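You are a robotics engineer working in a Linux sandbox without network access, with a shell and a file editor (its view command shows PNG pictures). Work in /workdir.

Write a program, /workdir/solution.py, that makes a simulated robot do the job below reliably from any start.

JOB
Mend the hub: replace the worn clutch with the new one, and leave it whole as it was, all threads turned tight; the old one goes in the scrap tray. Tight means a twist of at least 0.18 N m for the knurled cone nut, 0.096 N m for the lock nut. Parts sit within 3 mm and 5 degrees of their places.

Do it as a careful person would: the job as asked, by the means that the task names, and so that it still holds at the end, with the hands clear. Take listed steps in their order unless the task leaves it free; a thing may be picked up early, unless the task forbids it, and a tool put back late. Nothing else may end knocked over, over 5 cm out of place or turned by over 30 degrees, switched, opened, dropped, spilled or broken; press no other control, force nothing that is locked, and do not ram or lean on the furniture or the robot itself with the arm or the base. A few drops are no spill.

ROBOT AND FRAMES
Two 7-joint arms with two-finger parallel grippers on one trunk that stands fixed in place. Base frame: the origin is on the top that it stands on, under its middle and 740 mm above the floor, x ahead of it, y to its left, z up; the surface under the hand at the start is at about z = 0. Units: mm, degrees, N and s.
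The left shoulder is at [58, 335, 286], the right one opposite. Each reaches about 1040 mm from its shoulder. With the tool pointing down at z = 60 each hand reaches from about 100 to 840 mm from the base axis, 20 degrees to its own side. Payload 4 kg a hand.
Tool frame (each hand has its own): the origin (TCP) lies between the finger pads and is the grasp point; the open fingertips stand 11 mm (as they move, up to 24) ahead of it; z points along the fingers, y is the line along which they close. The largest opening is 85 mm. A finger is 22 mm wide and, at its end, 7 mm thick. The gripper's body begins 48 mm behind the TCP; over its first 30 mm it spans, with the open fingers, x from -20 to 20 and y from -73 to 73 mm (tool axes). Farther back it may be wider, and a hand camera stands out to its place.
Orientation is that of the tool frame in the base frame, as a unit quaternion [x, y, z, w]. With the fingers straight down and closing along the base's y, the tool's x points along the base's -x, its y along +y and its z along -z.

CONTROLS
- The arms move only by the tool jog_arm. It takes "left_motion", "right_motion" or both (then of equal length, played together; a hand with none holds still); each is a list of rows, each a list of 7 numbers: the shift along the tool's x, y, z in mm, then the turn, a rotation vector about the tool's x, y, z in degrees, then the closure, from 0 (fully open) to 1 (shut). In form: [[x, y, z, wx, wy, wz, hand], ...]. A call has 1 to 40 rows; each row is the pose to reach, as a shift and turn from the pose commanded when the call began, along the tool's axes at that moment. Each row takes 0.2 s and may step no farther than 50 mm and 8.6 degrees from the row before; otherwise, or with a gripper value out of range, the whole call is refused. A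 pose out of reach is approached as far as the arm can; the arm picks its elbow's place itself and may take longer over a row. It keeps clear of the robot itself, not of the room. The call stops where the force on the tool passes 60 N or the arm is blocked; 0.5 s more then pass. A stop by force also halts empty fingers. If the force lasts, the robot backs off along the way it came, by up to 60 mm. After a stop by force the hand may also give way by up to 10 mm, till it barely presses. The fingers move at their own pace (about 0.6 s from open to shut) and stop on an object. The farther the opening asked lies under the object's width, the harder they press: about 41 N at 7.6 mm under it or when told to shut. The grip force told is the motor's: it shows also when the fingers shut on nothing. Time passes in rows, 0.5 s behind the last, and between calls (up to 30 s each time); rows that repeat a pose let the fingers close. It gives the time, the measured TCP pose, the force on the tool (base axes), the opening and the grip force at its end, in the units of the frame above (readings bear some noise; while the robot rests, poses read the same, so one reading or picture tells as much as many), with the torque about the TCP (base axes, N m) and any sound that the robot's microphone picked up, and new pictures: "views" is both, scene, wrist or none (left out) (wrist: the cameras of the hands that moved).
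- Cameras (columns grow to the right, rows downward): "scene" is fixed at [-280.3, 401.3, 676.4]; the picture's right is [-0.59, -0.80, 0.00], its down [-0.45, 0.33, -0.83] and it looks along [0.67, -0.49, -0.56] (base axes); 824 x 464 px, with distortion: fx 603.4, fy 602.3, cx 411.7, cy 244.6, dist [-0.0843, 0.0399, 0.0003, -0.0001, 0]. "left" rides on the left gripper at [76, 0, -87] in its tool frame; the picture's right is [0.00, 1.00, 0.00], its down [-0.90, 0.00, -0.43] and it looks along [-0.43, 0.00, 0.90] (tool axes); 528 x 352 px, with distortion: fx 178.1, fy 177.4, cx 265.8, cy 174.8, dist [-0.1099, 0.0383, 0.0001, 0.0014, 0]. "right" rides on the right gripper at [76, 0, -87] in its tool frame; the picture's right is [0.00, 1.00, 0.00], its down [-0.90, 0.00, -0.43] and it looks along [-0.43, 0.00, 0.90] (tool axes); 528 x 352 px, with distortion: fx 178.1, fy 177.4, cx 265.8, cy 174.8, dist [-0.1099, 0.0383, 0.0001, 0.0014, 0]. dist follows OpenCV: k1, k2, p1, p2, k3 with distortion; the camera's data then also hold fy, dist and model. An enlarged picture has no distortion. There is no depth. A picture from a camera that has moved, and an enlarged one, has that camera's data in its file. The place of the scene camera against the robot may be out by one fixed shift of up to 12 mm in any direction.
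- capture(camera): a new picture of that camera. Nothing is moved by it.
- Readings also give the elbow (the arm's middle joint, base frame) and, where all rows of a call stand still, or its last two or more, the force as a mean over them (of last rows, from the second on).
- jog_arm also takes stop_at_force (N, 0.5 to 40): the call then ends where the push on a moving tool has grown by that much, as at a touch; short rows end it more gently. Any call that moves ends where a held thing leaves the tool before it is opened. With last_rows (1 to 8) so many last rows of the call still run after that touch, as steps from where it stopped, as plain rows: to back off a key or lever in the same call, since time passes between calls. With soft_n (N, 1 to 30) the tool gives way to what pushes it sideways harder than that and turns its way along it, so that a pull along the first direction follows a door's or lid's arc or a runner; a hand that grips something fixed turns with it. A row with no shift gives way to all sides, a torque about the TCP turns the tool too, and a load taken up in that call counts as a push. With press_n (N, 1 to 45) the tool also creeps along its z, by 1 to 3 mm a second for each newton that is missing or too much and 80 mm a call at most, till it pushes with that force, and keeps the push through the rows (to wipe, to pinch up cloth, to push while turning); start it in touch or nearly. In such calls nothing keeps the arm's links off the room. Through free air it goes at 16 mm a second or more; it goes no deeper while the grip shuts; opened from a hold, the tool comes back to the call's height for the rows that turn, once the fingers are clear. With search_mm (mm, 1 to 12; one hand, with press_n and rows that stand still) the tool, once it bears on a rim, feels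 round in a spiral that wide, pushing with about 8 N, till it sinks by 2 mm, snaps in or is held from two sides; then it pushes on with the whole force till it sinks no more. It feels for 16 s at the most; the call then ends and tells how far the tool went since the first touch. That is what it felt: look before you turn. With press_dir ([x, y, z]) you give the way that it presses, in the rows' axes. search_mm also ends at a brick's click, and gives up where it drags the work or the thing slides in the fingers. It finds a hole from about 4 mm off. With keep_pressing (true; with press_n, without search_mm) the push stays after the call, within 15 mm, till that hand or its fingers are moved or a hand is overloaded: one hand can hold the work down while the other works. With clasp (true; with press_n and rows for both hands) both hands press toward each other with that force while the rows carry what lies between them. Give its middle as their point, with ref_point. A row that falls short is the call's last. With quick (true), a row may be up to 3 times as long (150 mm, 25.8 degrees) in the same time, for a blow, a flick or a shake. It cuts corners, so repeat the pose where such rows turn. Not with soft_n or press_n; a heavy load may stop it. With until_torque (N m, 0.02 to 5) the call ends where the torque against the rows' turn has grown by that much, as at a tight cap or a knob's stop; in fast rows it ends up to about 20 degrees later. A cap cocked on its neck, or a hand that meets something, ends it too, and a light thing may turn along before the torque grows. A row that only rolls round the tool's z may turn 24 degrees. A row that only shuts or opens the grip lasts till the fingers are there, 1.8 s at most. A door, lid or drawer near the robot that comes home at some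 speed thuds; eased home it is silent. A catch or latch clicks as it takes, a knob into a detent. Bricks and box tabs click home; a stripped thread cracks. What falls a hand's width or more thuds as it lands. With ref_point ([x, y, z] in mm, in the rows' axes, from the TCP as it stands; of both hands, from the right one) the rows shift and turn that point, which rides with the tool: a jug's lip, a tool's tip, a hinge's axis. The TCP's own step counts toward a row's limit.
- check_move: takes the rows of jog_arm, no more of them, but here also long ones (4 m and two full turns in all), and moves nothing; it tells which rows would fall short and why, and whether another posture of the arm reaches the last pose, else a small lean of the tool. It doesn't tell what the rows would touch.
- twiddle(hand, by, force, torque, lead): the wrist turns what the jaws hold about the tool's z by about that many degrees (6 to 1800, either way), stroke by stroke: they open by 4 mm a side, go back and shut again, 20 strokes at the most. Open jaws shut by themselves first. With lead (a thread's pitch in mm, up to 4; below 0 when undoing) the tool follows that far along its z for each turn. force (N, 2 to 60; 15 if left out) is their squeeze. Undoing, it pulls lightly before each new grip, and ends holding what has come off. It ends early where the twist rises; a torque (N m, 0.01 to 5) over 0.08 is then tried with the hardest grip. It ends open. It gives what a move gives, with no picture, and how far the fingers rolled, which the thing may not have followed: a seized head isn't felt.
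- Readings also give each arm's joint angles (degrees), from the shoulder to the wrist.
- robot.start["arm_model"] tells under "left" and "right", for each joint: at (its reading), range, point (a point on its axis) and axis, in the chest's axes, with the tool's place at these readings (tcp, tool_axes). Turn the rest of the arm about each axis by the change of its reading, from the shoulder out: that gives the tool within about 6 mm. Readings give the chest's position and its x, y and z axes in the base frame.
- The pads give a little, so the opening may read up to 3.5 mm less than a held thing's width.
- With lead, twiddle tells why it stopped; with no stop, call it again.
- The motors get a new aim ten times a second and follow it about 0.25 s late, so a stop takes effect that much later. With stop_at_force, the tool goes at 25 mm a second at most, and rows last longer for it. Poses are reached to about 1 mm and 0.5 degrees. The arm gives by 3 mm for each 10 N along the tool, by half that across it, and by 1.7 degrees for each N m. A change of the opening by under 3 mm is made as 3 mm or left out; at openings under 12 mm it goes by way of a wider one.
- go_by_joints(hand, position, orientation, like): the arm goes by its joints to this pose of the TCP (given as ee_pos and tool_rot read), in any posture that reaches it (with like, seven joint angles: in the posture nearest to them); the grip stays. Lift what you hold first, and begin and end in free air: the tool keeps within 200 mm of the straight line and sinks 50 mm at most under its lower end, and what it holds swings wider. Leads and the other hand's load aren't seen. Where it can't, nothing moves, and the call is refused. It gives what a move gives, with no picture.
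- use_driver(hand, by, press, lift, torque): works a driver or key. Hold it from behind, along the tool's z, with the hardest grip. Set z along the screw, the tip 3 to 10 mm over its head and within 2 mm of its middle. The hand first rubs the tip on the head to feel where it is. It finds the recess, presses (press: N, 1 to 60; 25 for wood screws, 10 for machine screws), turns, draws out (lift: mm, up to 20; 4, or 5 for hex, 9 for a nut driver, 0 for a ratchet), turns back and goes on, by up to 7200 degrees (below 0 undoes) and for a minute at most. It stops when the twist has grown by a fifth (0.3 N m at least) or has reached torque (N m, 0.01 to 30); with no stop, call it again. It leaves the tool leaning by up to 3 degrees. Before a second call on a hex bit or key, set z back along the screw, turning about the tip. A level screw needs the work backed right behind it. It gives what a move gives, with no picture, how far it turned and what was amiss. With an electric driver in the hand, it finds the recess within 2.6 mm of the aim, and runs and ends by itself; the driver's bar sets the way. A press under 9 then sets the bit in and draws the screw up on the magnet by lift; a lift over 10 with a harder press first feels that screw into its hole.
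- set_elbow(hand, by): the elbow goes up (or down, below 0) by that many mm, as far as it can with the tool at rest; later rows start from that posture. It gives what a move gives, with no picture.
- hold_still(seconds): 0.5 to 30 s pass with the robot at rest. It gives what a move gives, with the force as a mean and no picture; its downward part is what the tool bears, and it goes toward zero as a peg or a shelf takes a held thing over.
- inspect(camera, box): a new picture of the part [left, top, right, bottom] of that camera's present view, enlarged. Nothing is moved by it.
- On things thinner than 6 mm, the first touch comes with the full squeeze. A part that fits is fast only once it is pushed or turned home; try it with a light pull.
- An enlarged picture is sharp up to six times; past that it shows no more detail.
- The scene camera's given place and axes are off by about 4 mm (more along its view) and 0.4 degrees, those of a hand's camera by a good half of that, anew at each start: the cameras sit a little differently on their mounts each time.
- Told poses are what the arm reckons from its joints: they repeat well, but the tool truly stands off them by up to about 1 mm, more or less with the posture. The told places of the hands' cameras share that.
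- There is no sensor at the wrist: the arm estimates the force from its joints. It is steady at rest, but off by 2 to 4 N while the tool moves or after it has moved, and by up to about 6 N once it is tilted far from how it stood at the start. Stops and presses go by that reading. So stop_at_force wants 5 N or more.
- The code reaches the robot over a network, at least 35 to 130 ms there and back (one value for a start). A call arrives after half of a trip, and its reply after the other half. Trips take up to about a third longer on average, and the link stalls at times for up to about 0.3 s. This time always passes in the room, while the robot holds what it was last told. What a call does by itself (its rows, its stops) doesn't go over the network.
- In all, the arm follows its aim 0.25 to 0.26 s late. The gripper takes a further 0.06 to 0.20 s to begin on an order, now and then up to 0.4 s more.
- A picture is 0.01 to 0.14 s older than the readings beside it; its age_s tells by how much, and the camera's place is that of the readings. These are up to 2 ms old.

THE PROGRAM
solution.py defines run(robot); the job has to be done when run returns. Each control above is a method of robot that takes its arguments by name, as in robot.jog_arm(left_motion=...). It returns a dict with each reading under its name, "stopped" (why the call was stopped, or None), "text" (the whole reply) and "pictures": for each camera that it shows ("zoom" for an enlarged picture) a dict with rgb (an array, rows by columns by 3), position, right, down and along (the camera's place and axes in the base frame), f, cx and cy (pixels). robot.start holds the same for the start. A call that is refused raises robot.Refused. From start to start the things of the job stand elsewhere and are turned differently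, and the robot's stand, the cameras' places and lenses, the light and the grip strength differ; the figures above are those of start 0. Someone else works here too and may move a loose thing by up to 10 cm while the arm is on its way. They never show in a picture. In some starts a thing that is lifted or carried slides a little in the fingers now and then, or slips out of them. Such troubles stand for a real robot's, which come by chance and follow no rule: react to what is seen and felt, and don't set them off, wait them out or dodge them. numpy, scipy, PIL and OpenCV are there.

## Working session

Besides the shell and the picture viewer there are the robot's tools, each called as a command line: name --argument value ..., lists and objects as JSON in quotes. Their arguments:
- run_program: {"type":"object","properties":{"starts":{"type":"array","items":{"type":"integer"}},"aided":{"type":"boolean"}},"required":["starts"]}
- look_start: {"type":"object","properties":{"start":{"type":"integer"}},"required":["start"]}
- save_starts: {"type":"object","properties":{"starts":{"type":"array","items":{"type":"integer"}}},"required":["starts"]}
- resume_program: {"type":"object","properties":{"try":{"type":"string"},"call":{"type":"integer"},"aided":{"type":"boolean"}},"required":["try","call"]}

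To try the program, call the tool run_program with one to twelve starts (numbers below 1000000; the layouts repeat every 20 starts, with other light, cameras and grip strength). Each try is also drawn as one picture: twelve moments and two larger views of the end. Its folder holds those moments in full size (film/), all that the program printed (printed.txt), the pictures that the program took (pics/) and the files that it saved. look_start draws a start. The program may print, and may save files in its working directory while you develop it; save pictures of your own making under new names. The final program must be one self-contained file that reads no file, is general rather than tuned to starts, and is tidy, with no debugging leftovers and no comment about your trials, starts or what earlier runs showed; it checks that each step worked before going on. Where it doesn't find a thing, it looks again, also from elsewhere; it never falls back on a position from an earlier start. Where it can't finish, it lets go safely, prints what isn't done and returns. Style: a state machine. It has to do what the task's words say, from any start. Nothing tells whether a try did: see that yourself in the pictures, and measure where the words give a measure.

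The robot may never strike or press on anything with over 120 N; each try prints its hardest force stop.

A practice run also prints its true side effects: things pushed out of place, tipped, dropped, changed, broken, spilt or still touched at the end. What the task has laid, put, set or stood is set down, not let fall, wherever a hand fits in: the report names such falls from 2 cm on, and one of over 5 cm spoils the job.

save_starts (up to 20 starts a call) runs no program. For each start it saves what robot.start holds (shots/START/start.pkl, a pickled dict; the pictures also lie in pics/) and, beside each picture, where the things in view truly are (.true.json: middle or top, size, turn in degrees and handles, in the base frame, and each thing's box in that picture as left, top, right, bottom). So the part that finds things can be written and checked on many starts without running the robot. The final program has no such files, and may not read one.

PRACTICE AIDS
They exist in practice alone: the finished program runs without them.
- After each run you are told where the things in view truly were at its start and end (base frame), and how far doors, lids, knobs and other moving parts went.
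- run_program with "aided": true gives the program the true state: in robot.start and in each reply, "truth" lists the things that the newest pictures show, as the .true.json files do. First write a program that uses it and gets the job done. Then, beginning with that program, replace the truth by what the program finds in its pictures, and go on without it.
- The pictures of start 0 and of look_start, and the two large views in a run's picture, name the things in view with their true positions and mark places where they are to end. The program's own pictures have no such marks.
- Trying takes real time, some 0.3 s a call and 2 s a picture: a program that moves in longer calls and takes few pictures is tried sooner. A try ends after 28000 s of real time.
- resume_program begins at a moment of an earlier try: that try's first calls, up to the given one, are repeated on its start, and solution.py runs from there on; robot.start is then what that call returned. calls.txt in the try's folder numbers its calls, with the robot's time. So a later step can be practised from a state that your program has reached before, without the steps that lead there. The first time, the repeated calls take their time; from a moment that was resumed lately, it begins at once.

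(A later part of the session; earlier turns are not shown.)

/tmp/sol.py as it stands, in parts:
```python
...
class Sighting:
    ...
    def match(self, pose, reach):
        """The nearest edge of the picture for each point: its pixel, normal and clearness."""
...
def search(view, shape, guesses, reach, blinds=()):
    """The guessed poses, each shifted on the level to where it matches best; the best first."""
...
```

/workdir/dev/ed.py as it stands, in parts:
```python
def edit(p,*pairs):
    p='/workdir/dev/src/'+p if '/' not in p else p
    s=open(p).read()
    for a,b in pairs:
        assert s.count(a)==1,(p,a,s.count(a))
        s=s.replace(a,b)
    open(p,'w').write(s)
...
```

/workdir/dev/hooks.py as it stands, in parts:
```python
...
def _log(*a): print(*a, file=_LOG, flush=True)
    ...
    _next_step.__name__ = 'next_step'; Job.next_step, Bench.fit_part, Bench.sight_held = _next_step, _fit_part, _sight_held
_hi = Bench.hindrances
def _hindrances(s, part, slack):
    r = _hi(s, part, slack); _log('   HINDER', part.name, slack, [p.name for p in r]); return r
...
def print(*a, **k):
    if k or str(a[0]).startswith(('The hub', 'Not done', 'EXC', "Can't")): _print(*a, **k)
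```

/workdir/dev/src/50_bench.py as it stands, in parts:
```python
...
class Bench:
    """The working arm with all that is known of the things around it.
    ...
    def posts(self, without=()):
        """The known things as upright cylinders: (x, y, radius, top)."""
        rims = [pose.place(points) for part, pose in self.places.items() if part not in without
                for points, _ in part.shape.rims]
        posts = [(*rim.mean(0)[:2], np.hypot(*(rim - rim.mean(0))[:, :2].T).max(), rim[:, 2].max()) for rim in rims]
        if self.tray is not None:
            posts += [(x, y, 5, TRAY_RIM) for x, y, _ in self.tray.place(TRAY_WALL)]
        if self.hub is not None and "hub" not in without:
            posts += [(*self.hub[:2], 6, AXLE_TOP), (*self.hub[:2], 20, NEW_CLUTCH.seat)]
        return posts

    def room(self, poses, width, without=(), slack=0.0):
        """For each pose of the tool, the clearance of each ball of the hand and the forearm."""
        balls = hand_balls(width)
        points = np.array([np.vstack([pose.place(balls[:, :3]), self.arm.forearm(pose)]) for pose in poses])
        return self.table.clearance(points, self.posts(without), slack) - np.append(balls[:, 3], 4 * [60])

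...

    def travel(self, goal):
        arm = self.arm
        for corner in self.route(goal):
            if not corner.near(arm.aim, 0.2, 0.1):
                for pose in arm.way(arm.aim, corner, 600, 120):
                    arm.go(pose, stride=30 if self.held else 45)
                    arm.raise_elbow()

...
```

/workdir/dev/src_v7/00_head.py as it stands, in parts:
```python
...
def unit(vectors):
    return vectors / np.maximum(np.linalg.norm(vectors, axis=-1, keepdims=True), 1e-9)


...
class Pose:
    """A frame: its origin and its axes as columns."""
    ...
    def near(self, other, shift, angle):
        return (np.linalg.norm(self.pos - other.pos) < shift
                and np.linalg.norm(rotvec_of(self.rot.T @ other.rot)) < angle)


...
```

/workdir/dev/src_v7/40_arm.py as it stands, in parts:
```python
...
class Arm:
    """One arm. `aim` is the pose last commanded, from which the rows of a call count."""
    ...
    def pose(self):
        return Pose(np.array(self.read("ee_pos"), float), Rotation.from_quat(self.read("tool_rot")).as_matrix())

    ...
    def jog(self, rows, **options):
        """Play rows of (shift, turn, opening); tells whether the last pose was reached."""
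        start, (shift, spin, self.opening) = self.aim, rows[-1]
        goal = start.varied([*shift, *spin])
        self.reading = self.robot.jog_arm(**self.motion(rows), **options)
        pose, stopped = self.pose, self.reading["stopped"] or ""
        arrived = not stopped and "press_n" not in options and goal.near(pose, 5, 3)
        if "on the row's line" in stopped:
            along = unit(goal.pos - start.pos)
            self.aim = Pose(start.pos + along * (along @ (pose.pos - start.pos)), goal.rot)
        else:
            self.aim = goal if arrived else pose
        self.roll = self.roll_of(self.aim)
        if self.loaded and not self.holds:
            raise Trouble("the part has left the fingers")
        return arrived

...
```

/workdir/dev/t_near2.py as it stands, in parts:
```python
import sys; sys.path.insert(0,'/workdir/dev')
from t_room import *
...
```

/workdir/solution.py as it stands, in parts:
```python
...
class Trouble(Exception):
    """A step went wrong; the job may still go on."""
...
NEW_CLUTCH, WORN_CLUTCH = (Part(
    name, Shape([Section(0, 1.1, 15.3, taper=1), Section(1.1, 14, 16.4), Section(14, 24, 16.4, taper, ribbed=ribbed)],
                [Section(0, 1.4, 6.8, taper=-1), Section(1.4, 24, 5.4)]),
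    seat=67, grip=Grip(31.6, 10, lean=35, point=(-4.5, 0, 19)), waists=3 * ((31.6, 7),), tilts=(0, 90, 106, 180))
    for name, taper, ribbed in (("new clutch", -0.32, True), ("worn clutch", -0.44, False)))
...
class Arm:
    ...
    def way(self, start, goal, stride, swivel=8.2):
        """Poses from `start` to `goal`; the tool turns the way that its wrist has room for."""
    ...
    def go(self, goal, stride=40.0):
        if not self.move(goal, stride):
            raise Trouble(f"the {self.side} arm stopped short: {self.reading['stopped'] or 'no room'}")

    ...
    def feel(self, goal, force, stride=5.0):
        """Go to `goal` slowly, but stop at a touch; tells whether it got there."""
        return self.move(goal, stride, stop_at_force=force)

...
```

```bash
cd /workdir; for r in runs/033_*; do echo == $r; grep -E "^STATE|TROUBLE|HINDER|INJECT" $r/log.txt | awk '/INJECT/{f=1} f' | sed -e 's/STATE //' -e 's/ t=[0-9]*//' -e 's/stack=/s/' -e 's/held=None//' | tr '\n' ';' | cut -c1-1300; echo; done; grep -n -i "passed\|60 N\|overload" runs/033_start130/log.txt | cut -c1-400
```

```text
== runs/033_start130
  INJECT drop near 0;pick_up #239 s0 ;put_on #254 s0 held=new clutch;pick_up #267 s1 ;put_on #281 s1 held=shell;pick_up #294 s2 ;put_on #308 s2 held=sprocket;pick_up #321 s3 ;put_on #335 s3 held=cone nut;screw_on #348 s4 ;pick_up #382 s4 ;   HINDER lock nut 0 [];TROUBLE pick_up the right arm stopped short: stopped in row 6 (right hand): the force on the tool passed its limit at 69 N (the readings are from after the stop); the commanded pose is now the measured one;recover #390 s4 ;pick_up #392 s4 ;   HINDER lock nut 0 [];set_down #407 s4 held=lock nut;pick_up #418 s4 ;put_on #431 s4 held=lock nut;screw_on #444 s5 ;check #470 s5 ;

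== runs/033_start135
  INJECT drop near 0;pick_up #227 s0 ;put_on #241 s0 held=new clutch;pick_up #257 s1 ;put_on #271 s1 held=shell;pick_up #285 s2 ;put_on #299 s2 held=sprocket;pick_up #313 s3 ;put_on #326 s3 held=cone nut;screw_on #339 s4 ;pick_up #371 s4 ;put_on #385 s4 held=lock nut;screw_on #398 s5 ;check #425 s5 ;

== runs/033_start138
  INJECT drop near 0;pick_up #230 s0 ;set_down #245 s0 held=new clutch;pick_up #256 s0 ;put_on #270 s0 held=new clutch;pick_up #283 s1 ;put_on #297 s1 held=shell;pick_up #310 s2 ;put_on #324 s2 held=sprocket;pick_up #338 s3 ;put_on #352 s3 held=cone nut;screw_on #365 s4 ;pick_up #396 s4 ;   HINDER lock nut 0 [];set_down #411 s4 held=lock nut;pick_up #422 s4 ;put_on #435 s4 held=lock nut;screw_on #449 s5 ;check #476 s5 ;

== runs/033_start149
  INJECT drop near 0;TROUBLE set_down the part has left the fingers;recover #230 s0 held=lock nut;take_off #233 s0 ;TROUBLE take_off the lock nut isn't on the hub;recover #241 s0 ;search_for #243 s0 ;pick_up #253 s0 ;put_on #268 s0 held=new clutch;pick_up #282 s1 ;put_on #297 s1 held=shell;pick_up #310 s2 ;put_on #324 s2 held=sprocket;pick_up #338 s3 ;put_on #352 s3 held=cone nut;screw_on #366 s4 ;pick_up #399 s4 ;put_on #413 s4 held=lock nut;screw_on #426 s5 ;check #452 s5 ;

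384:  #388 jog6 t=678 p=[266.7 -23.1 127.7] yaw=-49 ln=-34.2 F=[ 2 -1  2] w=42.4 g=0 tz=0.11 q3567=[1, -45, 51, -42] ez=652 stops so far: 1, the hardest at 69 N | stopped in row 6 : the force on the tool passed its limit at 69 N (the readings are from after the stop); the commanded pose is now the measured one
385:TROUBLE pick_up the right arm stopped short: stopped in row 6 (right hand): the force on the tool passed its limit at 69 N (the readings are from after the stop); the commanded pose is now the measured one
```

```bash
cd /workdir && L=runs/033_start130/log.txt; awk '/STATE screw_on #348/{f=1} /STATE set_down #407/{f=0} f' $L | tail -32 | cut -c1-230; echo; awk '/INJECT/{f=1} /STATE take_off #233/{f=0} f' runs/033_start149/log.txt | cut -c1-230
```

```text
  #377 jog2 t=662 p=[209.6  -0.6 153.5] yaw=86 ln=0.0 F=[ 2  1 -1] w=25.9 g=35 tz=0.10 q3567=[-73, 45, 61, -26] ez=610 
  #378 jog2 t=663 p=[209.9  -0.3 153.3] yaw=75 ln=0.1 F=[2 3 0] w=25.7 g=34 tz=0.22 q3567=[-71, 44, 60, -35] ez=616 
  #379 jog2 t=665 p=[209.8  -1.1 153.5] yaw=66 ln=0.1 F=[-3 -2  1] w=24.8 g=32 tz=0.18 q3567=[-68, 41, 58, -42] ez=625 
  #380 jog2 t=666 p=[210.3   0.1 153.3] yaw=56 ln=-0.1 F=[0 0 0] w=25.7 g=34 tz=0.29 q3567=[-66, 39, 57, -49] ez=632 
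  #381 jog1 t=667 p=[210.3   0.1 153.3] yaw=56 ln=-0.1 F=[0 1 0] w=42.4 g=0 tz=-0.10 q3567=[-66, 39, 57, -50] ez=632 
  #382 jog2 t=668 p=[209.6   0.  199.5] yaw=56 ln=0.0 F=[1 1 1] w=42.4 g=0 tz=-0.02 q3567=[-71, 34, 64, -46] ez=645 
STATE pick_up #382 t=668 stack=4 held=None
   HINDER lock nut 0 []
  #383 jog1 t=669 p=[209.8  -0.1 198.2] yaw=56 ln=-0.1 F=[0 0 1] w=37.3 g=0 tz=-0.08 q3567=[-71, 34, 64, -46] ez=645 
  #384 jog4 t=670 p=[210.1  -0.2 319.9] yaw=56 ln=0.0 F=[0 0 0] w=37.5 g=0 tz=0.02 q3567=[-80, 25, 82, -37] ez=670 
  #385 go_0 t=675 p=[271.5 -21.5 319.9] yaw=-50 ln=0.0 F=[1 1 1] w=37.5 g=0 tz=0.07 q3567=[-2, 0, 77, -106] ez=701 
  #387 jog4 t=676 p=[271.4 -21.5 320.2] yaw=-50 ln=-31.8 F=[ 1  1 -1] w=37.5 g=0 tz=0.22 q3567=[4, -33, 77, -69] ez=700 
  #388 jog6 t=678 p=[266.7 -23.1 127.7] yaw=-49 ln=-34.2 F=[ 2 -1  2] w=42.4 g=0 tz=0.11 q3567=[1, -45, 51, -42] ez=652 stops so far: 1, the hardest at 69 N | stopped in row 6 : the force on the tool passed its limit at 69 N (the 
TROUBLE pick_up the right arm stopped short: stopped in row 6 (right hand): the force on the tool passed its limit at 69 N (the readings are from after the stop); the commanded pose is now the measured one
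  TRUTH lock nut [267. -15.   5.] 0; cone nut [210.   0. 134.] 0; sprocket [211.   0. 112.] 0; shell [210.   1.  74.] 0; new clutch [211.   0.  79.] 0; worn clutch [ 332. -183.   16.] 0
STATE recover #390 t=678 stack=4 held=None
  #392 jog5 t=681 p=[265.7 -23.2 210.6] yaw=-49 ln=-34.1 F=[0 2 0] w=37.3 g=0 tz=0.15 q3567=[3, -39, 63, -54] ez=682 stops so far: 1, the hardest at 69 N
STATE pick_up #392 t=681 stack=4 held=None
   HINDER lock nut 0 []
  #394 jog1 t=682 p=[266.2 -23.4 250.9] yaw=-49 ln=-34.0 F=[ 1  1 -1] w=37.3 g=0 tz=0.00 q3567=[3, -36, 68, -59] ez=691 stops so far: 1, the hardest at 69 N
  #395 jog11 t=685 p=[267.6 -22.9 249.9] yaw=11 ln=-7.6 F=[1 1 0] w=37.3 g=0 tz=0.11 q3567=[-7, -3, 71, -42] ez=689 stops so far: 1, the hardest at 69 N
  #396 jog11 t=688 p=[271.  -23.7 250.4] yaw=70 ln=18.9 F=[0 0 1] w=37.3 g=0 tz=0.03 q3567=[-13, -8, 41, 25] ez=707 stops so far: 1, the hardest at 69 N
  #397 jog11 t=690 p=[273.3 -23.7 250.6] yaw=130 ln=44.8 F=[1 1 0] w=37.3 g=0 tz=0.01 q3567=[-6, -43, 70, 131] ez=680 stops so far: 1, the hardest at 69 N
  #398 jog4 t=692 p=[273.2 -24.1  81.3] yaw=130 ln=45.1 F=[1 1 0] w=37.3 g=0 tz=0.15 q3567=[-10, -52, 48, 154] ez=596 stops so far: 1, the hardest at 69 N
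   APPROACH n=1 got=0
   #400 SEE lock nut table m=0.82 [265.2 -15.1   5.7] tilt=0 az=-140 err=[-1.8 -0.1  0.7] ttilt=0 tyaw=40.0 
   #400 SEE lock nut table m=0.81 [265.2 -15.1   5.9] tilt=0 az=-140 err=[-1.8 -0.1  0.9] ttilt=0 tyaw=40.0 
  #401 jog6 t=695 p=[272.4 -22.7  51.9] yaw=130 ln=45.0 F=[0 0 0] w=37.3 g=0 tz=-0.15 q3567=[-10, -54, 44, 158] ez=573 stops so far: 1, the hardest at 69 N
  #402 jog1 t=696 p=[272.3 -22.8  52.1] yaw=130 ln=44.9 F=[0 0 0] w=37.3 g=0 tz=-0.15 q3567=[-10, -54, 44, 158] ez=573 stops so far: 1, the hardest at 69 N
  #404 jog5 t=698 p=[272.8 -23.   27.4] yaw=130 ln=45.0 F=[ 1  2 -1] w=37.3 g=0 tz=0.14 q3567=[-12, -56, 42, 161] ez=551 stops so far: 1, the hardest at 69 N
  #406 jog1 t=701 p=[272.7 -23.2  27.7] yaw=130 ln=44.9 F=[ 1  2 -1] w=18.9 g=37 tz=0.20 q3567=[-11, -55, 42, 161] ez=551 stops so far: 1, the hardest at 69 N
  #407 jog6 t=702 p=[272.6 -23.3  52.6] yaw=130 ln=44.9 F=[1 0 0] w=18.9 g=37 tz=-0.02 q3567=[-11, -54, 44, 158] ez=573 stops so far: 1, the hardest at 69 N

  INJECT drop near 0
  #229 jog2 t=464 p=[110.8 151.5  97. ] yaw=20 ln=0.2 F=[ 1 -1  1] w=18.8 g=38 tz=-0.16 q3567=[-2, 2, 47, -66] ez=621 
  #230 jog10 t=466 p=[125.7 139.   96.1] yaw=74 ln=0.2 F=[0 0 1] w=8.0 g=0 tz=0.01 q3567=[-17, 14, 46, -21] ez=620 stopped in row 7 : the held thing left the tool; the commanded pose is now the measured one
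TROUBLE set_down the part has left the fingers
STATE recover #230 t=466 stack=0 held=lock nut
  #232 jog1 t=468 p=[125.7 139.1  96. ] yaw=74 ln=0.3 F=[0 0 1] w=44.0 g=0 tz=0.02 q3567=[-17, 14, 46, -21] ez=620 
  #233 jog6 t=470 p=[125.2 138.4 210.5] yaw=74 ln=0.3 F=[0 0 0] w=44.0 g=0 tz=-0.15 q3567=[-20, 11, 64, -18] ez=656 
```

```bash
cd /workdir && cat > /tmp/e3.py <<'EOF'
import sys; sys.path.insert(0,'/workdir/dev')
from ed import *
edit('50_bench.py',
('''        """The known things as upright cylinders: (x, y, radius, top)."""
''','''        """The known things as upright cylinders: (x, y, radius, top). Tall ones get a wider berth."""
'''),
('''(*self.hub[:2], 20, NEW_CLUTCH.seat)]
        return posts
''','''(*self.hub[:2], 20, NEW_CLUTCH.seat)]
        return [(x, y, radius + top / 30, top) for x, y, radius, top in posts]
'''),
('''    def travel(self, goal):
        arm = self.arm
''','''    def travel(self, goal):
        """Follow the route; go by feel on a leg that passes close by something."""
        arm = self.arm
'''),
('''                    arm.go(pose, stride=30 if self.held else 45)
''','''                    if self.room(arm.way(arm.aim, pose, 15), arm.opening, slack=25).min() > 8:
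                        arm.go(pose, stride=30 if self.held else 45)
                    elif not arm.feel(pose, 15):
                        raise Trouble("the hand met something on its way")
'''))
EOF
python3 /tmp/e3.py; dev/build.sh dev >/dev/null; python3 dev/t_near2.py 031_start149 031_start124 031_start125 031_start135 031_start138 031_start130 031_start127 031_start133 031_start131 031_start132 031_start122; grep -n "def try_for" -A 9 solution.py; grep -n "def clearance" -A 9 solution.py
```

```text
('lock nut', 0) 45 stack: {0: 20, 10: 10, 25: 6, 45: 7, None: 2} bare: {0: 31, 10: 12, 25: 0, 45: 2, None: 0}
('lock nut', 90) 46 stack: {0: 18, 10: 12, 25: 4, 45: 6, None: 6} bare: {0: 31, 10: 7, 25: 5, 45: 3, None: 0}
('new clutch', 0) 32 stack: {0: 20, 10: 9, 25: 2, 45: 1, None: 0} bare: {0: 20, 10: 9, 25: 2, 45: 1, None: 0}
('new clutch', 90) 35 stack: {0: 24, 10: 9, 25: 2, 45: 0, None: 0} bare: {0: 24, 10: 9, 25: 2, 45: 0, None: 0}
('new clutch', 180) 31 stack: {0: 30, 10: 1, 25: 0, 45: 0, None: 0} bare: {0: 30, 10: 1, 25: 0, 45: 0, None: 0}
('shell', 0) 19 stack: {0: 19, 10: 0, 25: 0, 45: 0, None: 0} bare: {0: 19, 10: 0, 25: 0, 45: 0, None: 0}
('shell', 90) 16 stack: {0: 15, 10: 1, 25: 0, 45: 0, None: 0} bare: {0: 15, 10: 1, 25: 0, 45: 0, None: 0}
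('shell', 180) 18 stack: {0: 18, 10: 0, 25: 0, 45: 0, None: 0} bare: {0: 18, 10: 0, 25: 0, 45: 0, None: 0}
('sprocket', 0) 30 stack: {0: 26, 10: 3, 25: 1, 45: 0, None: 0} bare: {0: 30, 10: 0, 25: 0, 45: 0, None: 0}
('sprocket', 180) 42 stack: {0: 32, 10: 5, 25: 5, 45: 0, None: 0} bare: {0: 39, 10: 3, 25: 0, 45: 0, None: 0}
1056:    def try_for(self, ranked):
1057-        """Go to one of these poses to look; it does no harm to fall short in free air."""
1058-        try:
1059-            return self.approach(ranked, 0) is not None
1060-        except Trouble:
1061-            if self.arm.reading["stopped"]:
1062-                raise
1063-            return False
1064-
1065-    def map_here(self, before=None):
642:    def clearance(self, points, posts=(), slack=0.0):
643-        """How far points are from `posts`, each (x, y, radius, top), and from the map's things less `slack`."""
644-        cells = (points - [self.XS[0], self.YS[0], 0]) / self.CELL
645-        room = ndimage.map_coordinates(self.room, np.moveaxis(cells, -1, 0), order=1, mode="nearest") + slack
646-        if len(posts):
647-            posts, points = np.array(posts), points[..., None, :]
648-            aside = np.linalg.norm(points[..., :2] - posts[:, :2], axis=-1) - posts[:, 2]
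649-            room = np.minimum(room, np.hypot(aside.clip(0), (points[..., 2] - posts[:, 3]).clip(0)).min(axis=-1))
650-        return room
651-
```

```bash
cd /workdir && cat > /tmp/e4.py <<'EOF'
import sys; sys.path.insert(0,'/workdir/dev')
from ed import *
edit('40_arm.py',
('''            along = unit(goal.pos - start.pos)
            self.aim = Pose(start.pos + along * (along @ (pose.pos - start.pos)), goal.rot)
''','''            along, rot = unit(goal.pos - start.pos), goal.rot if goal.near(pose, np.inf, 3) else pose.rot
            self.aim = Pose(start.pos + along * (along @ (pose.pos - start.pos)), rot)
'''))
edit('/workdir/dev/hooks.py',('''_hi = Bench.hindrances
''','''_feel = Arm.feel
def _feel2(s, goal, force, stride=5.0):
    if force == 15: _log('   TIGHT leg', round(float(np.linalg.norm(goal.pos - s.aim.pos))), _G.get('state'))
    return _feel(s, goal, force, stride)
Arm.feel = _feel2
_hi = Bench.hindrances
'''))
EOF
python3 /tmp/e4.py; grep -n "def near" -A 4 dev/src/00_head.py; grep -n "def unit" -A 3 dev/src/00_head.py; dev/build.sh dev "_CFG.update(near='lock nut')"
```

```text
113:    def near(self, other, shift, angle):
114-        return (np.linalg.norm(self.pos - other.pos) < shift
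115-                and np.linalg.norm(rotvec_of(self.rot.T @ other.rot)) < angle)
116-
117-
37:def unit(vectors):
38-    return vectors / np.maximum(np.linalg.norm(vectors, axis=-1, keepdims=True), 1e-9)
39-
40-
1983 solution.py
```

run_program --starts '[130,129,125,127]' --aided true

```text
start 130: the program ran to its end; ended at 891 s after 489 calls; force stops 0; side effects: none; picture: runs/034_start130/film.png
truly, at the start (base frame, mm): clutch middle [292.0, 28.0, 12.0], turned -37.0 degrees; hub shell middle [210.0, 0.0, 74.0], turned -90.0 degrees; sprocket driver middle [210.0, 0.0, 112.0], turned -90.0 degrees; knurled cone nut middle [210.0, 0.0, 134.0], turned -90.0 degrees; lock nut middle [210.0, 0.0, 145.0], turned -90.0 degrees; scrap tray top [334.0, -187.0, 4.0], turned 108.0 degrees; hub leaflet middle [475.0, 141.0, 133.0], turned -89.0 degrees; scrap tray middle [334.0, -187.0, 14.0], turned 108.0 degrees
truly, at the end (base frame, mm): clutch middle [211.0, 0.0, 79.0], turned -17.0 degrees; hub shell middle [210.0, 1.0, 74.0], turned -91.0 degrees; sprocket driver middle [210.0, 1.0, 112.0], turned -90.0 degrees; knurled cone nut middle [210.0, 0.0, 134.0], turned 154.0 degrees; lock nut middle [210.0, 0.0, 145.0], turned -30.0 degrees; worn clutch middle [337.0, -186.0, 16.0], turned -84.0 degrees; scrap tray top [334.0, -187.0, 4.0], turned 108.0 degrees; scrap tray middle [334.0, -187.0, 14.0], turned 108.0 degrees
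The hub is mended and the worn clutch is in the scrap tray.

start 129: the program ran to its end; ended at 4166 s after 2371 calls; force stops 0; side effects: none; picture: runs/034_start129/film.png
truly, at the start (base frame, mm): clutch middle [223.0, -26.0, 12.0], turned 132.0 degrees; hub shell middle [210.0, 100.0, 74.0], turned -90.0 degrees; sprocket driver middle [210.0, 100.0, 112.0], turned -90.0 degrees; knurled cone nut middle [210.0, 100.0, 134.0], turned -90.0 degrees; lock nut middle [210.0, 100.0, 145.0], turned -90.0 degrees; scrap tray top [258.0, -286.0, 4.0], turned -81.0 degrees; hub leaflet middle [464.0, 97.0, 133.0], turned -108.0 degrees
truly, at the end (base frame, mm): clutch middle [210.0, 100.0, 79.0], turned 27.0 degrees; hub shell middle [211.0, 100.0, 74.0], turned -95.0 degrees; sprocket driver middle [210.0, 99.0, 112.0], turned 70.0 degrees; knurled cone nut middle [278.0, -97.0, 6.0], turned -153.0 degrees; lock nut middle [274.0, 100.0, 5.0], turned 150.0 degrees; worn clutch middle [260.0, -282.0, 16.0], turned 15.0 degrees; scrap tray top [258.0, -286.0, 4.0], turned -81.0 degrees; game leaflet middle [792.0, -3.0, 133.0], turned 94.0 degrees
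Not done: the cone nut isn't on the hub; the lock nut isn't on the hub

start 125: the program ran to its end; ended at 954 s after 501 calls; force stops 0; side effects: none; picture: runs/034_start125/film.png
truly, at the start (base frame, mm): clutch middle [99.0, -25.0, 12.0], turned -141.0 degrees; hub shell middle [210.0, 50.0, 74.0], turned -90.0 degrees; sprocket driver middle [210.0, 50.0, 112.0], turned -90.0 degrees; knurled cone nut middle [210.0, 50.0, 134.0], turned -90.0 degrees; lock nut middle [210.0, 50.0, 145.0], turned -90.0 degrees; scrap tray top [214.0, -164.0, 4.0], turned 119.0 degrees; hub leaflet middle [467.0, 143.0, 133.0], turned -84.0 degrees; scrap tray middle [214.0, -164.0, 14.0], turned 119.0 degrees
truly, at the end (base frame, mm): clutch middle [210.0, 51.0, 79.0], turned -149.0 degrees; hub shell middle [210.0, 50.0, 74.0], turned -95.0 degrees; sprocket driver middle [211.0, 50.0, 112.0], turned -90.0 degrees; knurled cone nut middle [210.0, 50.0, 134.0], turned 108.0 degrees; lock nut middle [210.0, 50.0, 145.0], turned 90.0 degrees; worn clutch middle [215.0, -164.0, 16.0], turned 41.0 degrees; scrap tray top [214.0, -164.0, 4.0], turned 119.0 degrees; scrap tray middle [214.0, -164.0, 14.0], turned 119.0 degrees
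The hub is mended and the worn clutch is in the scrap tray.

start 127: the program ran to its end; ended at 1098 s after 612 calls; force stops 0; side effects: none; picture: runs/034_start127/film.png
truly, at the start (base frame, mm): clutch middle [425.0, 210.0, 12.0], turned -174.0 degrees; hub shell middle [450.0, 90.0, 74.0], turned -180.0 degrees; sprocket driver middle [450.0, 90.0, 112.0], turned -180.0 degrees; knurled cone nut middle [450.0, 90.0, 134.0], turned -180.0 degrees; lock nut middle [450.0, 90.0, 145.0], turned -180.0 degrees; scrap tray top [100.0, -127.0, 4.0], turned 172.0 degrees; hub leaflet middle [533.0, -178.0, 133.0], turned 173.0 degrees; scrap tray middle [100.0, -127.0, 14.0], turned 172.0 degrees
truly, at the end (base frame, mm): clutch middle [450.0, 90.0, 79.0], turned 156.0 degrees; hub shell middle [450.0, 90.0, 74.0], turned -175.0 degrees; sprocket driver middle [450.0, 90.0, 112.0], turned 179.0 degrees; knurled cone nut middle [450.0, 90.0, 134.0], turned 16.0 degrees; lock nut middle [450.0, 90.0, 145.0], turned -70.0 degrees; worn clutch middle [99.0, -126.0, 16.0], turned 45.0 degrees; scrap tray top [100.0, -127.0, 4.0], turned 172.0 degrees; scrap tray middle [100.0, -127.0, 14.0], turned 172.0 degrees
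The hub is mended and the worn clutch is in the scrap tray.
```

```bash
cd /workdir; for r in runs/034_start129 runs/034_start130 runs/034_start127; do echo == $r; grep -E "^STATE|TROUBLE|HINDER|INJECT|TIGHT" $r/log.txt | awk '/INJECT/{f=1} f' | sed -e 's/STATE //' -e 's/ t=[0-9]*//' -e 's/stack=/s/' -e 's/held=None//' | tr '\n' ';' | cut -c1-2600; echo; done; grep -c TIGHT runs/034_*/log.txt
```

```text
== runs/034_start129
  INJECT drop near 0;   TIGHT leg 140 set_down;pick_up #427 s0 ;   HINDER new clutch 0 [];   HINDER new clutch 10 ['sprocket'];set_down #442 s0 held=sprocket;pick_up #454 s0 ;set_down #469 s0 held=new clutch;pick_up #480 s0 ;put_on #492 s0 held=new clutch;TROUBLE put_on the right arm stopped short: no room;recover #500 s0 held=new clutch;set_down #501 s0 held=new clutch;pick_up #514 s0 ;put_on #528 s0 held=new clutch;pick_up #545 s1 ;put_on #562 s1 held=shell;pick_up #577 s2 ;put_on #591 s2 held=sprocket;TROUBLE put_on the part has left the fingers;recover #593 s2 held=sprocket;search_for #596 s2 ;pick_up #604 s2 ;put_on #617 s2 held=sprocket;pick_up #630 s3 ;   HINDER cone nut 0 [];   HINDER cone nut 10 [];   TIGHT leg 242 pick_up;TROUBLE pick_up the hand met something on its way;recover #638 s3 ;pick_up #640 s3 ;   HINDER cone nut 0 [];   HINDER cone nut 10 [];TROUBLE pick_up the fingers missed the cone nut;recover #657 s3 ;search_for #659 s3 ;pick_up #674 s3 ;   HINDER cone nut 0 [];   HINDER cone nut 10 [];   HINDER cone nut 25 [];   TIGHT leg 240 pick_up;TROUBLE pick_up the hand met something on its way;recover #681 s3 ;pick_up #683 s3 ;   HINDER cone nut 0 [];   HINDER cone nut 10 [];   HINDER cone nut 25 [];   TIGHT leg 122 pick_up;   TIGHT leg 248 pick_up;TROUBLE pick_up the hand met something on its way;recover #689 s3 ;pick_up #691 s3 ;   HINDER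 cone nut 0 [];   HINDER cone nut 10 [];   HINDER cone nut 25 [];   TIGHT leg 245 pick_up;search_for #699 s3 ;   TIGHT leg 260 search_for;pick_up #714 s3 ;   HINDER cone nut 0 [];search_for #723 s3 ;pick_up #748 s3 ;   HINDER cone nut 0 [];search_for #756 s3 ;pick_up #781 s3 ;   HINDER cone nut 0 [];search_for #789 s3 ;pick_up #814 s3 ;   HINDER cone nut 0 [];search_for #822 s3 ;pick_up #847 s3 ;   HINDER cone nut 0 [];search_for #855 s3 ;pick_up #880 s3 ;   HINDER cone nut 0 [];search_for #888 s3 ;pick_up #913 s3 ;   HINDER cone nut 0 [];search_for #921 s3 ;pick_up #946 s3 ;   HINDER cone nut 0 [];search_for #954 s3 ;pick_up #979 s3 ;   HINDER cone nut 0 [];search_for #987 s3 ;pick_up #1012 s3 ;   HINDER cone nut 0 [];search_for #1020 s3 ;pick_up #1045 s3 ;   HINDER cone nut 0 [];search_for #1053 s3 ;pick_up #1078 s3 ;   HINDER cone nut 0 [];search_for #1086 s3 ;pick_up #1111 s3 ;   HINDER cone nut 0 [];search_for #1119 s3 ;pick_up #1144 s3 ;   HINDER cone nut 0 [];search_for #1152 s3 ;pick_up #1177 s3 ;   HINDER cone nut 0 [];search_for #1185 s3 ;pick_up #1210 s3 ;   HINDER cone nut 0 [];search_for #1218 s3 ;pick_up #1243 s3 ;   HINDER cone nut 0 [];search_for #1251 s3 ;pick_up #1276 s3 ;   HINDER cone

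== runs/034_start130
  INJECT drop near 0;pick_up #281 s0 ;put_on #295 s0 held=new clutch;pick_up #308 s1 ;put_on #322 s1 held=shell;pick_up #335 s2 ;put_on #349 s2 held=sprocket;pick_up #362 s3 ;put_on #376 s3 held=cone nut;screw_on #389 s4 ;pick_up #422 s4 ;put_on #436 s4 held=lock nut;screw_on #449 s5 ;check #475 s5 ;

== runs/034_start127
  INJECT drop near 0;search_for #266 s0 ;pick_up #274 s0 ;put_on #289 s0 held=new clutch;pick_up #302 s1 ;put_on #316 s1 held=shell;pick_up #329 s2 ;put_on #343 s2 held=sprocket;pick_up #356 s3 ;put_on #370 s3 held=cone nut;screw_on #383 s4 ;pick_up #416 s4 ;set_down #431 s4 held=lock nut;pick_up #443 s4 ;put_on #456 s4 held=lock nut;TROUBLE put_on the lock nut slides past its thread, so it is upside down;recover #469 s4 held=lock nut;set_down #471 s4 held=lock nut;search_for #479 s4 ;pick_up #487 s4 ;set_down #500 s4 held=lock nut;search_for #509 s4 ;pick_up #517 s4 ;set_down #531 s4 held=lock nut;pick_up #542 s4 ;put_on #555 s4 held=lock nut;screw_on #569 s5 ;check #597 s5 ;

runs/034_start125/log.txt:3
runs/034_start127/log.txt:0
runs/034_start129/log.txt:7
runs/034_start130/log.txt:0
```

```bash
cd /workdir && L=runs/034_start129/log.txt; grep -nE "SLIP|left the tool|TRUTH|LOST" $L | cut -c1-260 | head -14; echo; awk '/STATE pick_up #630/{f=1} /STATE pick_up #683/{f=0} f' $L | grep -v "SEE.*m=0\.[0-3]" | cut -c1-230 | head -70
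```

```text
132:  #128 jog2 t=308 p=[209.5 100.2 235.1] yaw=-0 ln=0.1 F=[1 1 0] w=14.7 g=0 tz=-0.04 q3567=[-1, 1, 66, -71] ez=672 stopped in row 2 : the held thing left the tool; the commanded pose is now the measured one
145:  TRUTH lock nut [110. 190.   5.] 0; cone nut [210.  98. 155.] 23; sprocket [210. 100. 112.] 0; shell [210. 100.  74.] 0; new clutch [223. -26.  12.] 0
149:  LOST cone nut near [209.8 100.1 208.8] truth ([210.0, 98.0, 155.0], 23, 114.0)
506:  #338 jog15 t=707 p=[293.9 -32.7 255. ] yaw=88 ln=0.2 F=[-1  1  0] w=25.2 g=0 tz=0.10 q3567=[-11, 2, 65, 34] ez=696 heard: thud | stopped in row 6 : the held thing left the tool; the commanded pose is now the measured one
512:  LOST sprocket near [293.9 -31.6 208.1] truth ([267.0, -5.0, 19.0], 35, -128.0)
698:  TRUTH 
782:  #593 jog5 t=1117 p=[111.3 182.2 172. ] yaw=30 ln=0.3 F=[-1 -1  2] w=25.2 g=0 tz=0.14 q3567=[3, -2, 61, -53] ez=633 stopped in row 4 : the held thing left the tool; the commanded pose is now the measured one
788:  LOST sprocket near [111.  181.9 125.9] truth ([93.0, 168.0, 16.0], 0, 76.0)
841:  TRUTH lock nut [274. 100.   5.] 0; cone nut [278. -97.   6.] 180; sprocket [210.  99. 112.] 0; shell [211. 100.  74.] 0; new clutch [210. 100.  79.] 0; worn clutch [ 260. -282.   16.] 0
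861:  TRUTH lock nut [274. 100.   5.] 0; cone nut [278. -97.   6.] 180; sprocket [210.  99. 112.] 0; shell [211. 100.  74.] 0; new clutch [210. 100.  79.] 0; worn clutch [ 260. -282.   16.] 0
863:  #659 jog10 t=1224 p=[ 681.  -206.    63.8] yaw=-0 ln=44.8 F=[0 0 1] w=2.1 g=0 tz=0.04 q3567=[38, 25, -23, -55] ez=541 stopped in row 3 : the held thing left the tool; the commanded pose is now the measured one
865:  LOST cone nut near [ 692.3 -211.    12.5] truth ([278.0, -97.0, 6.0], 180, -153.0)
908:  TRUTH lock nut [274. 100.   5.] 0; cone nut [278. -97.   6.] 180; sprocket [210.  99. 112.] 0; shell [211. 100.  74.] 0; new clutch [210. 100.  79.] 0; worn clutch [ 260. -282.   16.] 0
921:  TRUTH lock nut [274. 100.   5.] 0; cone nut [278. -97.   6.] 180; sprocket [210.  99. 112.] 0; shell [211. 100.  74.] 0; new clutch [210. 100.  79.] 0; worn clutch [ 260. -282.   16.] 0

STATE pick_up #630 t=1186 stack=3 held=None
   HINDER cone nut 0 []
   HINDER cone nut 10 []
  #631 jog1 t=1187 p=[209.3  98.7 183. ] yaw=24 ln=0.0 F=[1 0 0] w=43.2 g=0 tz=0.09 q3567=[8, -4, 57, -42] ez=662 
  #633 jog4 t=1189 p=[209.1  99.2 323.7] yaw=24 ln=0.0 F=[ 1 -1 -1] w=43.2 g=0 tz=0.01 q3567=[8, -3, 81, -44] ez=682 
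  #634 jog8 t=1192 p=[449.3 -54.4 324.8] yaw=-33 ln=-7.9 F=[0 0 0] w=43.2 g=0 tz=0.02 q3567=[26, -18, 89, -54] ez=662 
  #635 jog8 t=1194 p=[ 689.3 -208.7  324.6] yaw=269 ln=-15.8 F=[0 0 0] w=43.2 g=0 tz=0.02 q3567=[31, -41, 105, -90] ez=549 
   TIGHT leg 242 pick_up
  #636 jog40 t=1197 p=[ 689.8 -208.2  281.6] yaw=269 ln=-16.0 F=[ 0 -1  2] w=43.2 g=0 tz=0.09 q3567=[34, -41, 96, -84] ez=557 stopped in row 13 : TOUCH 
TROUBLE pick_up the hand met something on its way
  TRUTH lock nut [274. 100.   5.] 0; cone nut [278. -97.   6.] 180; sprocket [210.  99. 112.] 0; shell [211. 100.  74.] 0; new clutch [210. 100.  79.] 0; worn clutch [ 260. -282.   16.] 0
STATE recover #638 t=1197 stack=3 held=None
  #640 jog1 t=1200 p=[ 688.5 -208.3  281.4] yaw=269 ln=-15.7 F=[ 1 -3  4] w=43.2 g=0 tz=0.05 q3567=[34, -41, 96, -85] ez=556 
STATE pick_up #640 t=1200 stack=3 held=None
   HINDER cone nut 0 []
   HINDER cone nut 10 []
  #641 jog1 t=1201 p=[ 689.5 -209.1  280.9] yaw=270 ln=-16.2 F=[ 2 -1  1] w=30.3 g=0 tz=0.09 q3567=[33, -41, 97, -84] ez=554 
  #642 jog2 t=1203 p=[ 670.1 -212.5  319.4] yaw=270 ln=0.3 F=[1 0 0] w=30.3 g=0 tz=0.00 q3567=[40, -30, 104, -91] ez=555 
  #643 go_0 t=1207 p=[ 589.1 -222.7  320. ] yaw=-0 ln=0.1 F=[ 1 -1  1] w=30.3 g=0 tz=0.08 q3567=[0, 0, 88, -11] ez=641 
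  #645 jog1 t=1208 p=[ 589.1 -222.9  340.4] yaw=-0 ln=0.1 F=[ 1 -1  0] w=30.3 g=0 tz=-0.03 q3567=[0, 0, 91, -11] ez=641 
  #646 jog6 t=1210 p=[ 678.4 -204.3  340. ] yaw=-0 ln=45.0 F=[ 0 -1  3] w=30.3 g=0 tz=0.21 q3567=[5, 26, 25, -36] ez=686 
  #647 jog6 t=1212 p=[ 678.  -205.3   81.2] yaw=-0 ln=45.2 F=[-1 -1  1] w=30.3 g=0 tz=0.16 q3567=[38, 25, -22, -54] ez=557 
   APPROACH n=1 got=0
   #649 SEE cone nut table m=0.45 [ 692.3 -205.    12.5] tilt=90 az=90 err=[ 414.3 -108.     6.5] ttilt=180 tyaw=-153.0 
   #649 SEE cone nut table m=0.44 [ 692.3 -205.    12.5] tilt=90 az=90 err=[ 414.3 -108.     6.5] ttilt=180 tyaw=-153.0 
  #650 jog7 t=1216 p=[ 681.2 -204.9   51.3] yaw=-0 ln=45.0 F=[ 0 -1  3] w=30.3 g=0 tz=0.32 q3567=[38, 22, -25, -54] ez=530 
  #651 jog1 t=1216 p=[ 681.2 -204.9   51.2] yaw=-0 ln=45.0 F=[ 0 -1  3] w=30.3 g=0 tz=0.34 q3567=[38, 22, -25, -54] ez=530 
  #653 jog6 t=1220 p=[ 681.3 -205.    27.1] yaw=-0 ln=45.2 F=[0 0 4] w=30.3 g=0 tz=0.12 q3567=[38, 20, -28, -53] ez=507 
  #655 jog1 t=1222 p=[ 681.2 -205.    27.4] yaw=-0 ln=45.0 F=[1 0 4] w=0.0 g=34 tz=0.08 q3567=[38, 20, -27, -53] ez=508 
TROUBLE pick_up the fingers missed the cone nut
  TRUTH lock nut [274. 100.   5.] 0; cone nut [278. -97.   6.] 180; sprocket [210.  99. 112.] 0; shell [211. 100.  74.] 0; new clutch [210. 100.  79.] 0; worn clutch [ 260. -282.   16.] 0
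STATE recover #657 t=1222 stack=3 held=None
  #659 jog10 t=1224 p=[ 681.  -206.    63.8] yaw=-0 ln=44.8 F=[0 0 1] w=2.1 g=0 tz=0.04 q3567=[38, 25, -23, -55] ez=541 stopped in row 3 : the held thing left the tool; the commanded pose is now the measured one
STATE search_for #659 t=1224 stack=3 held=None
  LOST cone nut near [ 692.3 -211.    12.5] truth ([278.0, -97.0, 6.0], 180, -153.0)
  #663 jog7 t=1230 p=[ 670.4 -208.1  320.3] yaw=-0 ln=0.1 F=[1 0 0] w=2.1 g=0 tz=0.12 q3567=[-4, 4, 102, -13] ez=565 
  #664 go_0 t=1232 p=[ 587.7 -215.3  320.5] yaw=0 ln=0.2 F=[2 0 1] w=2.1 g=0 tz=0.13 q3567=[0, 0, 88, -12] ez=641 
  #666 jog2 t=1233 p=[ 636.5 -205.1  320.9] yaw=0 ln=11.8 F=[-1  0  0] w=2.1 g=0 tz=0.05 q3567=[0, 3, 74, -14] ez=648 
  #667 jog2 t=1234 p=[ 636.4 -205.   242.9] yaw=0 ln=12.0 F=[0 0 1] w=2.1 g=0 tz=0.08 q3567=[0, 3, 61, -14] ez=640 
   APPROACH n=12 got=0
   #669 SEE cone nut table m=0.42 [ 685.3 -197.8   12.5] tilt=90 az=0 err=[ 407.3 -100.8    6.5] ttilt=180 tyaw=-153.0 
  #671 jog2 t=1246 p=[ 561.1 -211.7  241.1] yaw=0 ln=12.0 F=[0 0 1] w=2.1 g=0 tz=0.01 q3567=[0, 4, 54, -17] ez=673 
  #672 jog3 t=1248 p=[ 561.1 -212.6  142.5] yaw=0 ln=12.0 F=[0 0 2] w=2.1 g=0 tz=0.11 q3567=[1, 4, 38, -18] ez=649 
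   APPROACH n=24 got=0
STATE pick_up #674 t=1249 stack=3 held=None
   HINDER cone nut 0 []
   HINDER cone nut 10 []
   HINDER cone nut 25 []
  #675 jog1 t=1258 p=[ 560.9 -212.3  142.2] yaw=0 ln=12.0 F=[1 0 2] w=43.2 g=0 tz=0.08 q3567=[1, 4, 38, -18] ez=649 
  #677 jog5 t=1260 p=[ 560.4 -212.4  322.4] yaw=0 ln=12.0 F=[ 0 -1  0] w=43.2 g=0 tz=0.12 q3567=[0, 3, 68, -16] ez=682 
  #678 jog3 t=1262 p=[ 665.6 -202.   322.8] yaw=0 ln=0.0 F=[0 0 1] w=43.2 g=0 tz=0.05 q3567=[1, -1, 102, -12] ez=570 
   TIGHT leg 240 pick_up
  #679 jog40 t=1271 p=[ 685.8 -197.7  148.6] yaw=0 ln=2.6 F=[ 1 -1  3] w=43.2 g=0 tz=0.20 q3567=[0, 0, 70, -12] ez=552 stopped in row 40 : TOUCH 
TROUBLE pick_up the hand met something on its way
  TRUTH lock nut [274. 100.   5.] 0; cone nut [278. -97.   6.] 180; sprocket [210.  99. 112.] 0; shell [211. 100.  74.] 0; new clutch [210. 100.  79.] 0; worn clutch [ 260. -282.   16.] 0
STATE recover #681 t=1271 stack=3 held=None
  #683 jog4 t=1274 p=[ 683.3 -198.9  209. ] yaw=-0 ln=1.9 F=[0 0 0] w=43.2 g=0 tz=0.05 q3567=[0, 0, 79, -12] ez=565 
```

```bash
cd /workdir && L=runs/034_start129/log.txt; sed -n 125,470p $L | grep -E "STATE|TROUBLE|LOST|ODD|TRUTH|stopped|thud|SEE cone nut.*m=0\.(3[5-9]|[4-9])" | cut -c1-210 | awk '!(/SEE/ && seen[$1]++>=1)' | head -70
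```

```text
   #122 SEE cone nut hub m=0.40 [209.6  99.8 140. ] tilt=0 az=0 err=[-0.4 -0.2  0. ] ttilt=0 tyaw=116.0 
STATE set_down #126 t=306 stack=3 held=cone nut
  #128 jog2 t=308 p=[209.5 100.2 235.1] yaw=-0 ln=0.1 F=[1 1 0] w=14.7 g=0 tz=-0.04 q3567=[-1, 1, 66, -71] ez=672 stopped in row 2 : the held thing left the tool; the commanded pose is now the measured one
TROUBLE set_down the part has left the fingers
STATE recover #128 t=308 stack=3 held=cone nut
STATE take_off #131 t=312 stack=3 held=None
TROUBLE take_off the cone nut isn't on the hub
  TRUTH lock nut [110. 190.   5.] 0; cone nut [210.  98. 155.] 23; sprocket [210. 100. 112.] 0; shell [210. 100.  74.] 0; new clutch [223. -26.  12.] 0
STATE recover #139 t=315 stack=3 held=None
STATE search_for #141 t=318 stack=3 held=None
  LOST cone nut near [209.8 100.1 208.8] truth ([210.0, 98.0, 155.0], 23, 114.0)
   ODD cone nut 7 [[130, 190], [190, 270]]
   #189 SEE cone nut table m=0.39 [189.9 142.9 130. ] tilt=90 az=-0 err=[-20.1  44.9 -25. ] ttilt=23 tyaw=114.0 
   ODD cone nut 11 [[570, -220], [570, -380], [210, -370], [530, -330], [550, -90], [470, -270], [730, 260], [130, 190]]
   ODD cone nut 15 [[680, 190], [680, -200], [90, 540], [20, 240], [410, -180], [-60, -420], [590, 540], [470, 540]]
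   #307 SEE cone nut table m=0.39 [ 684.  -196.    12.5] tilt=90 az=-0 err=[ 474.  -294.  -142.5] ttilt=23 tyaw=114.0 
   #312 SEE cone nut table m=0.41 [ 689.1 -204.9   12.5] tilt=90 az=89 err=[ 479.1 -302.9 -142.5] ttilt=23 tyaw=114.0 
```

```bash
cd /workdir && L=runs/034_start129/log.txt; awk '/STATE search_for #723/{f=1} /STATE search_for #789/{f=0} f' $L | python3 -c "
import sys,re
best={}
out=[]
for l in sys.stdin:
    m=re.match(r'\s+#(\d+) SEE .* m=([-\d.]+)',l)
    if m:
        k=m.group(1)
        if k not in best: best[k]=len(out); out.append(l)
        elif float(m.group(2))>float(re.search(r'm=([-\d.]+)',out[best[k]]).group(1)): out[best[k]]=l
    elif re.search('STATE|ODD',l): out.append(l)
print(''.join(x[:130].rstrip()+'\n' for x in out))"; cat dev/t_show.py
```

```text
STATE search_for #723 t=1369 stack=3 held=None
   #743 SEE cone nut table m=0.41 [ 715.5 -213.3   12.5] tilt=90 az=93 err=[ 437.5 -116.3    6.5] ttilt=180 tyaw=-153.0
   #748 SEE cone nut table m=0.39 [ 713.2 -214.4   12.5] tilt=90 az=93 err=[ 435.2 -117.4    6.5] ttilt=180 tyaw=-153.0
STATE pick_up #748 t=1404 stack=3 held=None
   #756 SEE cone nut table m=0.08 [ 716.4 -216.2   12.5] tilt=90 az=93 err=[ 438.4 -119.2    6.5] ttilt=180 tyaw=-153.0
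STATE search_for #756 t=1429 stack=3 held=None
   #776 SEE cone nut table m=0.41 [ 715.7 -213.1   12.5] tilt=90 az=93 err=[ 437.7 -116.1    6.5] ttilt=180 tyaw=-153.0
   #781 SEE cone nut table m=0.41 [ 713.4 -214.2   12.5] tilt=90 az=93 err=[ 435.4 -117.2    6.5] ttilt=180 tyaw=-153.0
STATE pick_up #781 t=1462 stack=3 held=None
   #789 SEE cone nut table m=0.12 [ 716.4 -216.    12.5] tilt=89 az=92 err=[ 438.4 -119.     6.5] ttilt=180 tyaw=-153.0

import sys; sys.path.insert(0,'/workdir/dev')
from data import *
S=src()
parts={p.name:p for p in (*S.MENDED,S.WORN_CLUTCH)}
ims=[]
for arg in sys.argv[1:]:
    run,calls=arg.split(':'); R=recs(S,run)
    for c in map(int,calls.split(',')):
        rs=[r for r in R if r['call']==c]; r=max(rs,key=lambda r:r['match']); v=view_of(S,r)
        im=draw(S,v,parts[r['part']].shape,r['pose'],k=1)
        cv2.putText(im,f"{run[-2:]}#{c} {r['part']} {r['match']:.2f} t{r['pose'].tilt:.0f}",(4,16),0,.55,(255,255,0),2)
        ims.append(im)
mont(ims,3)
```

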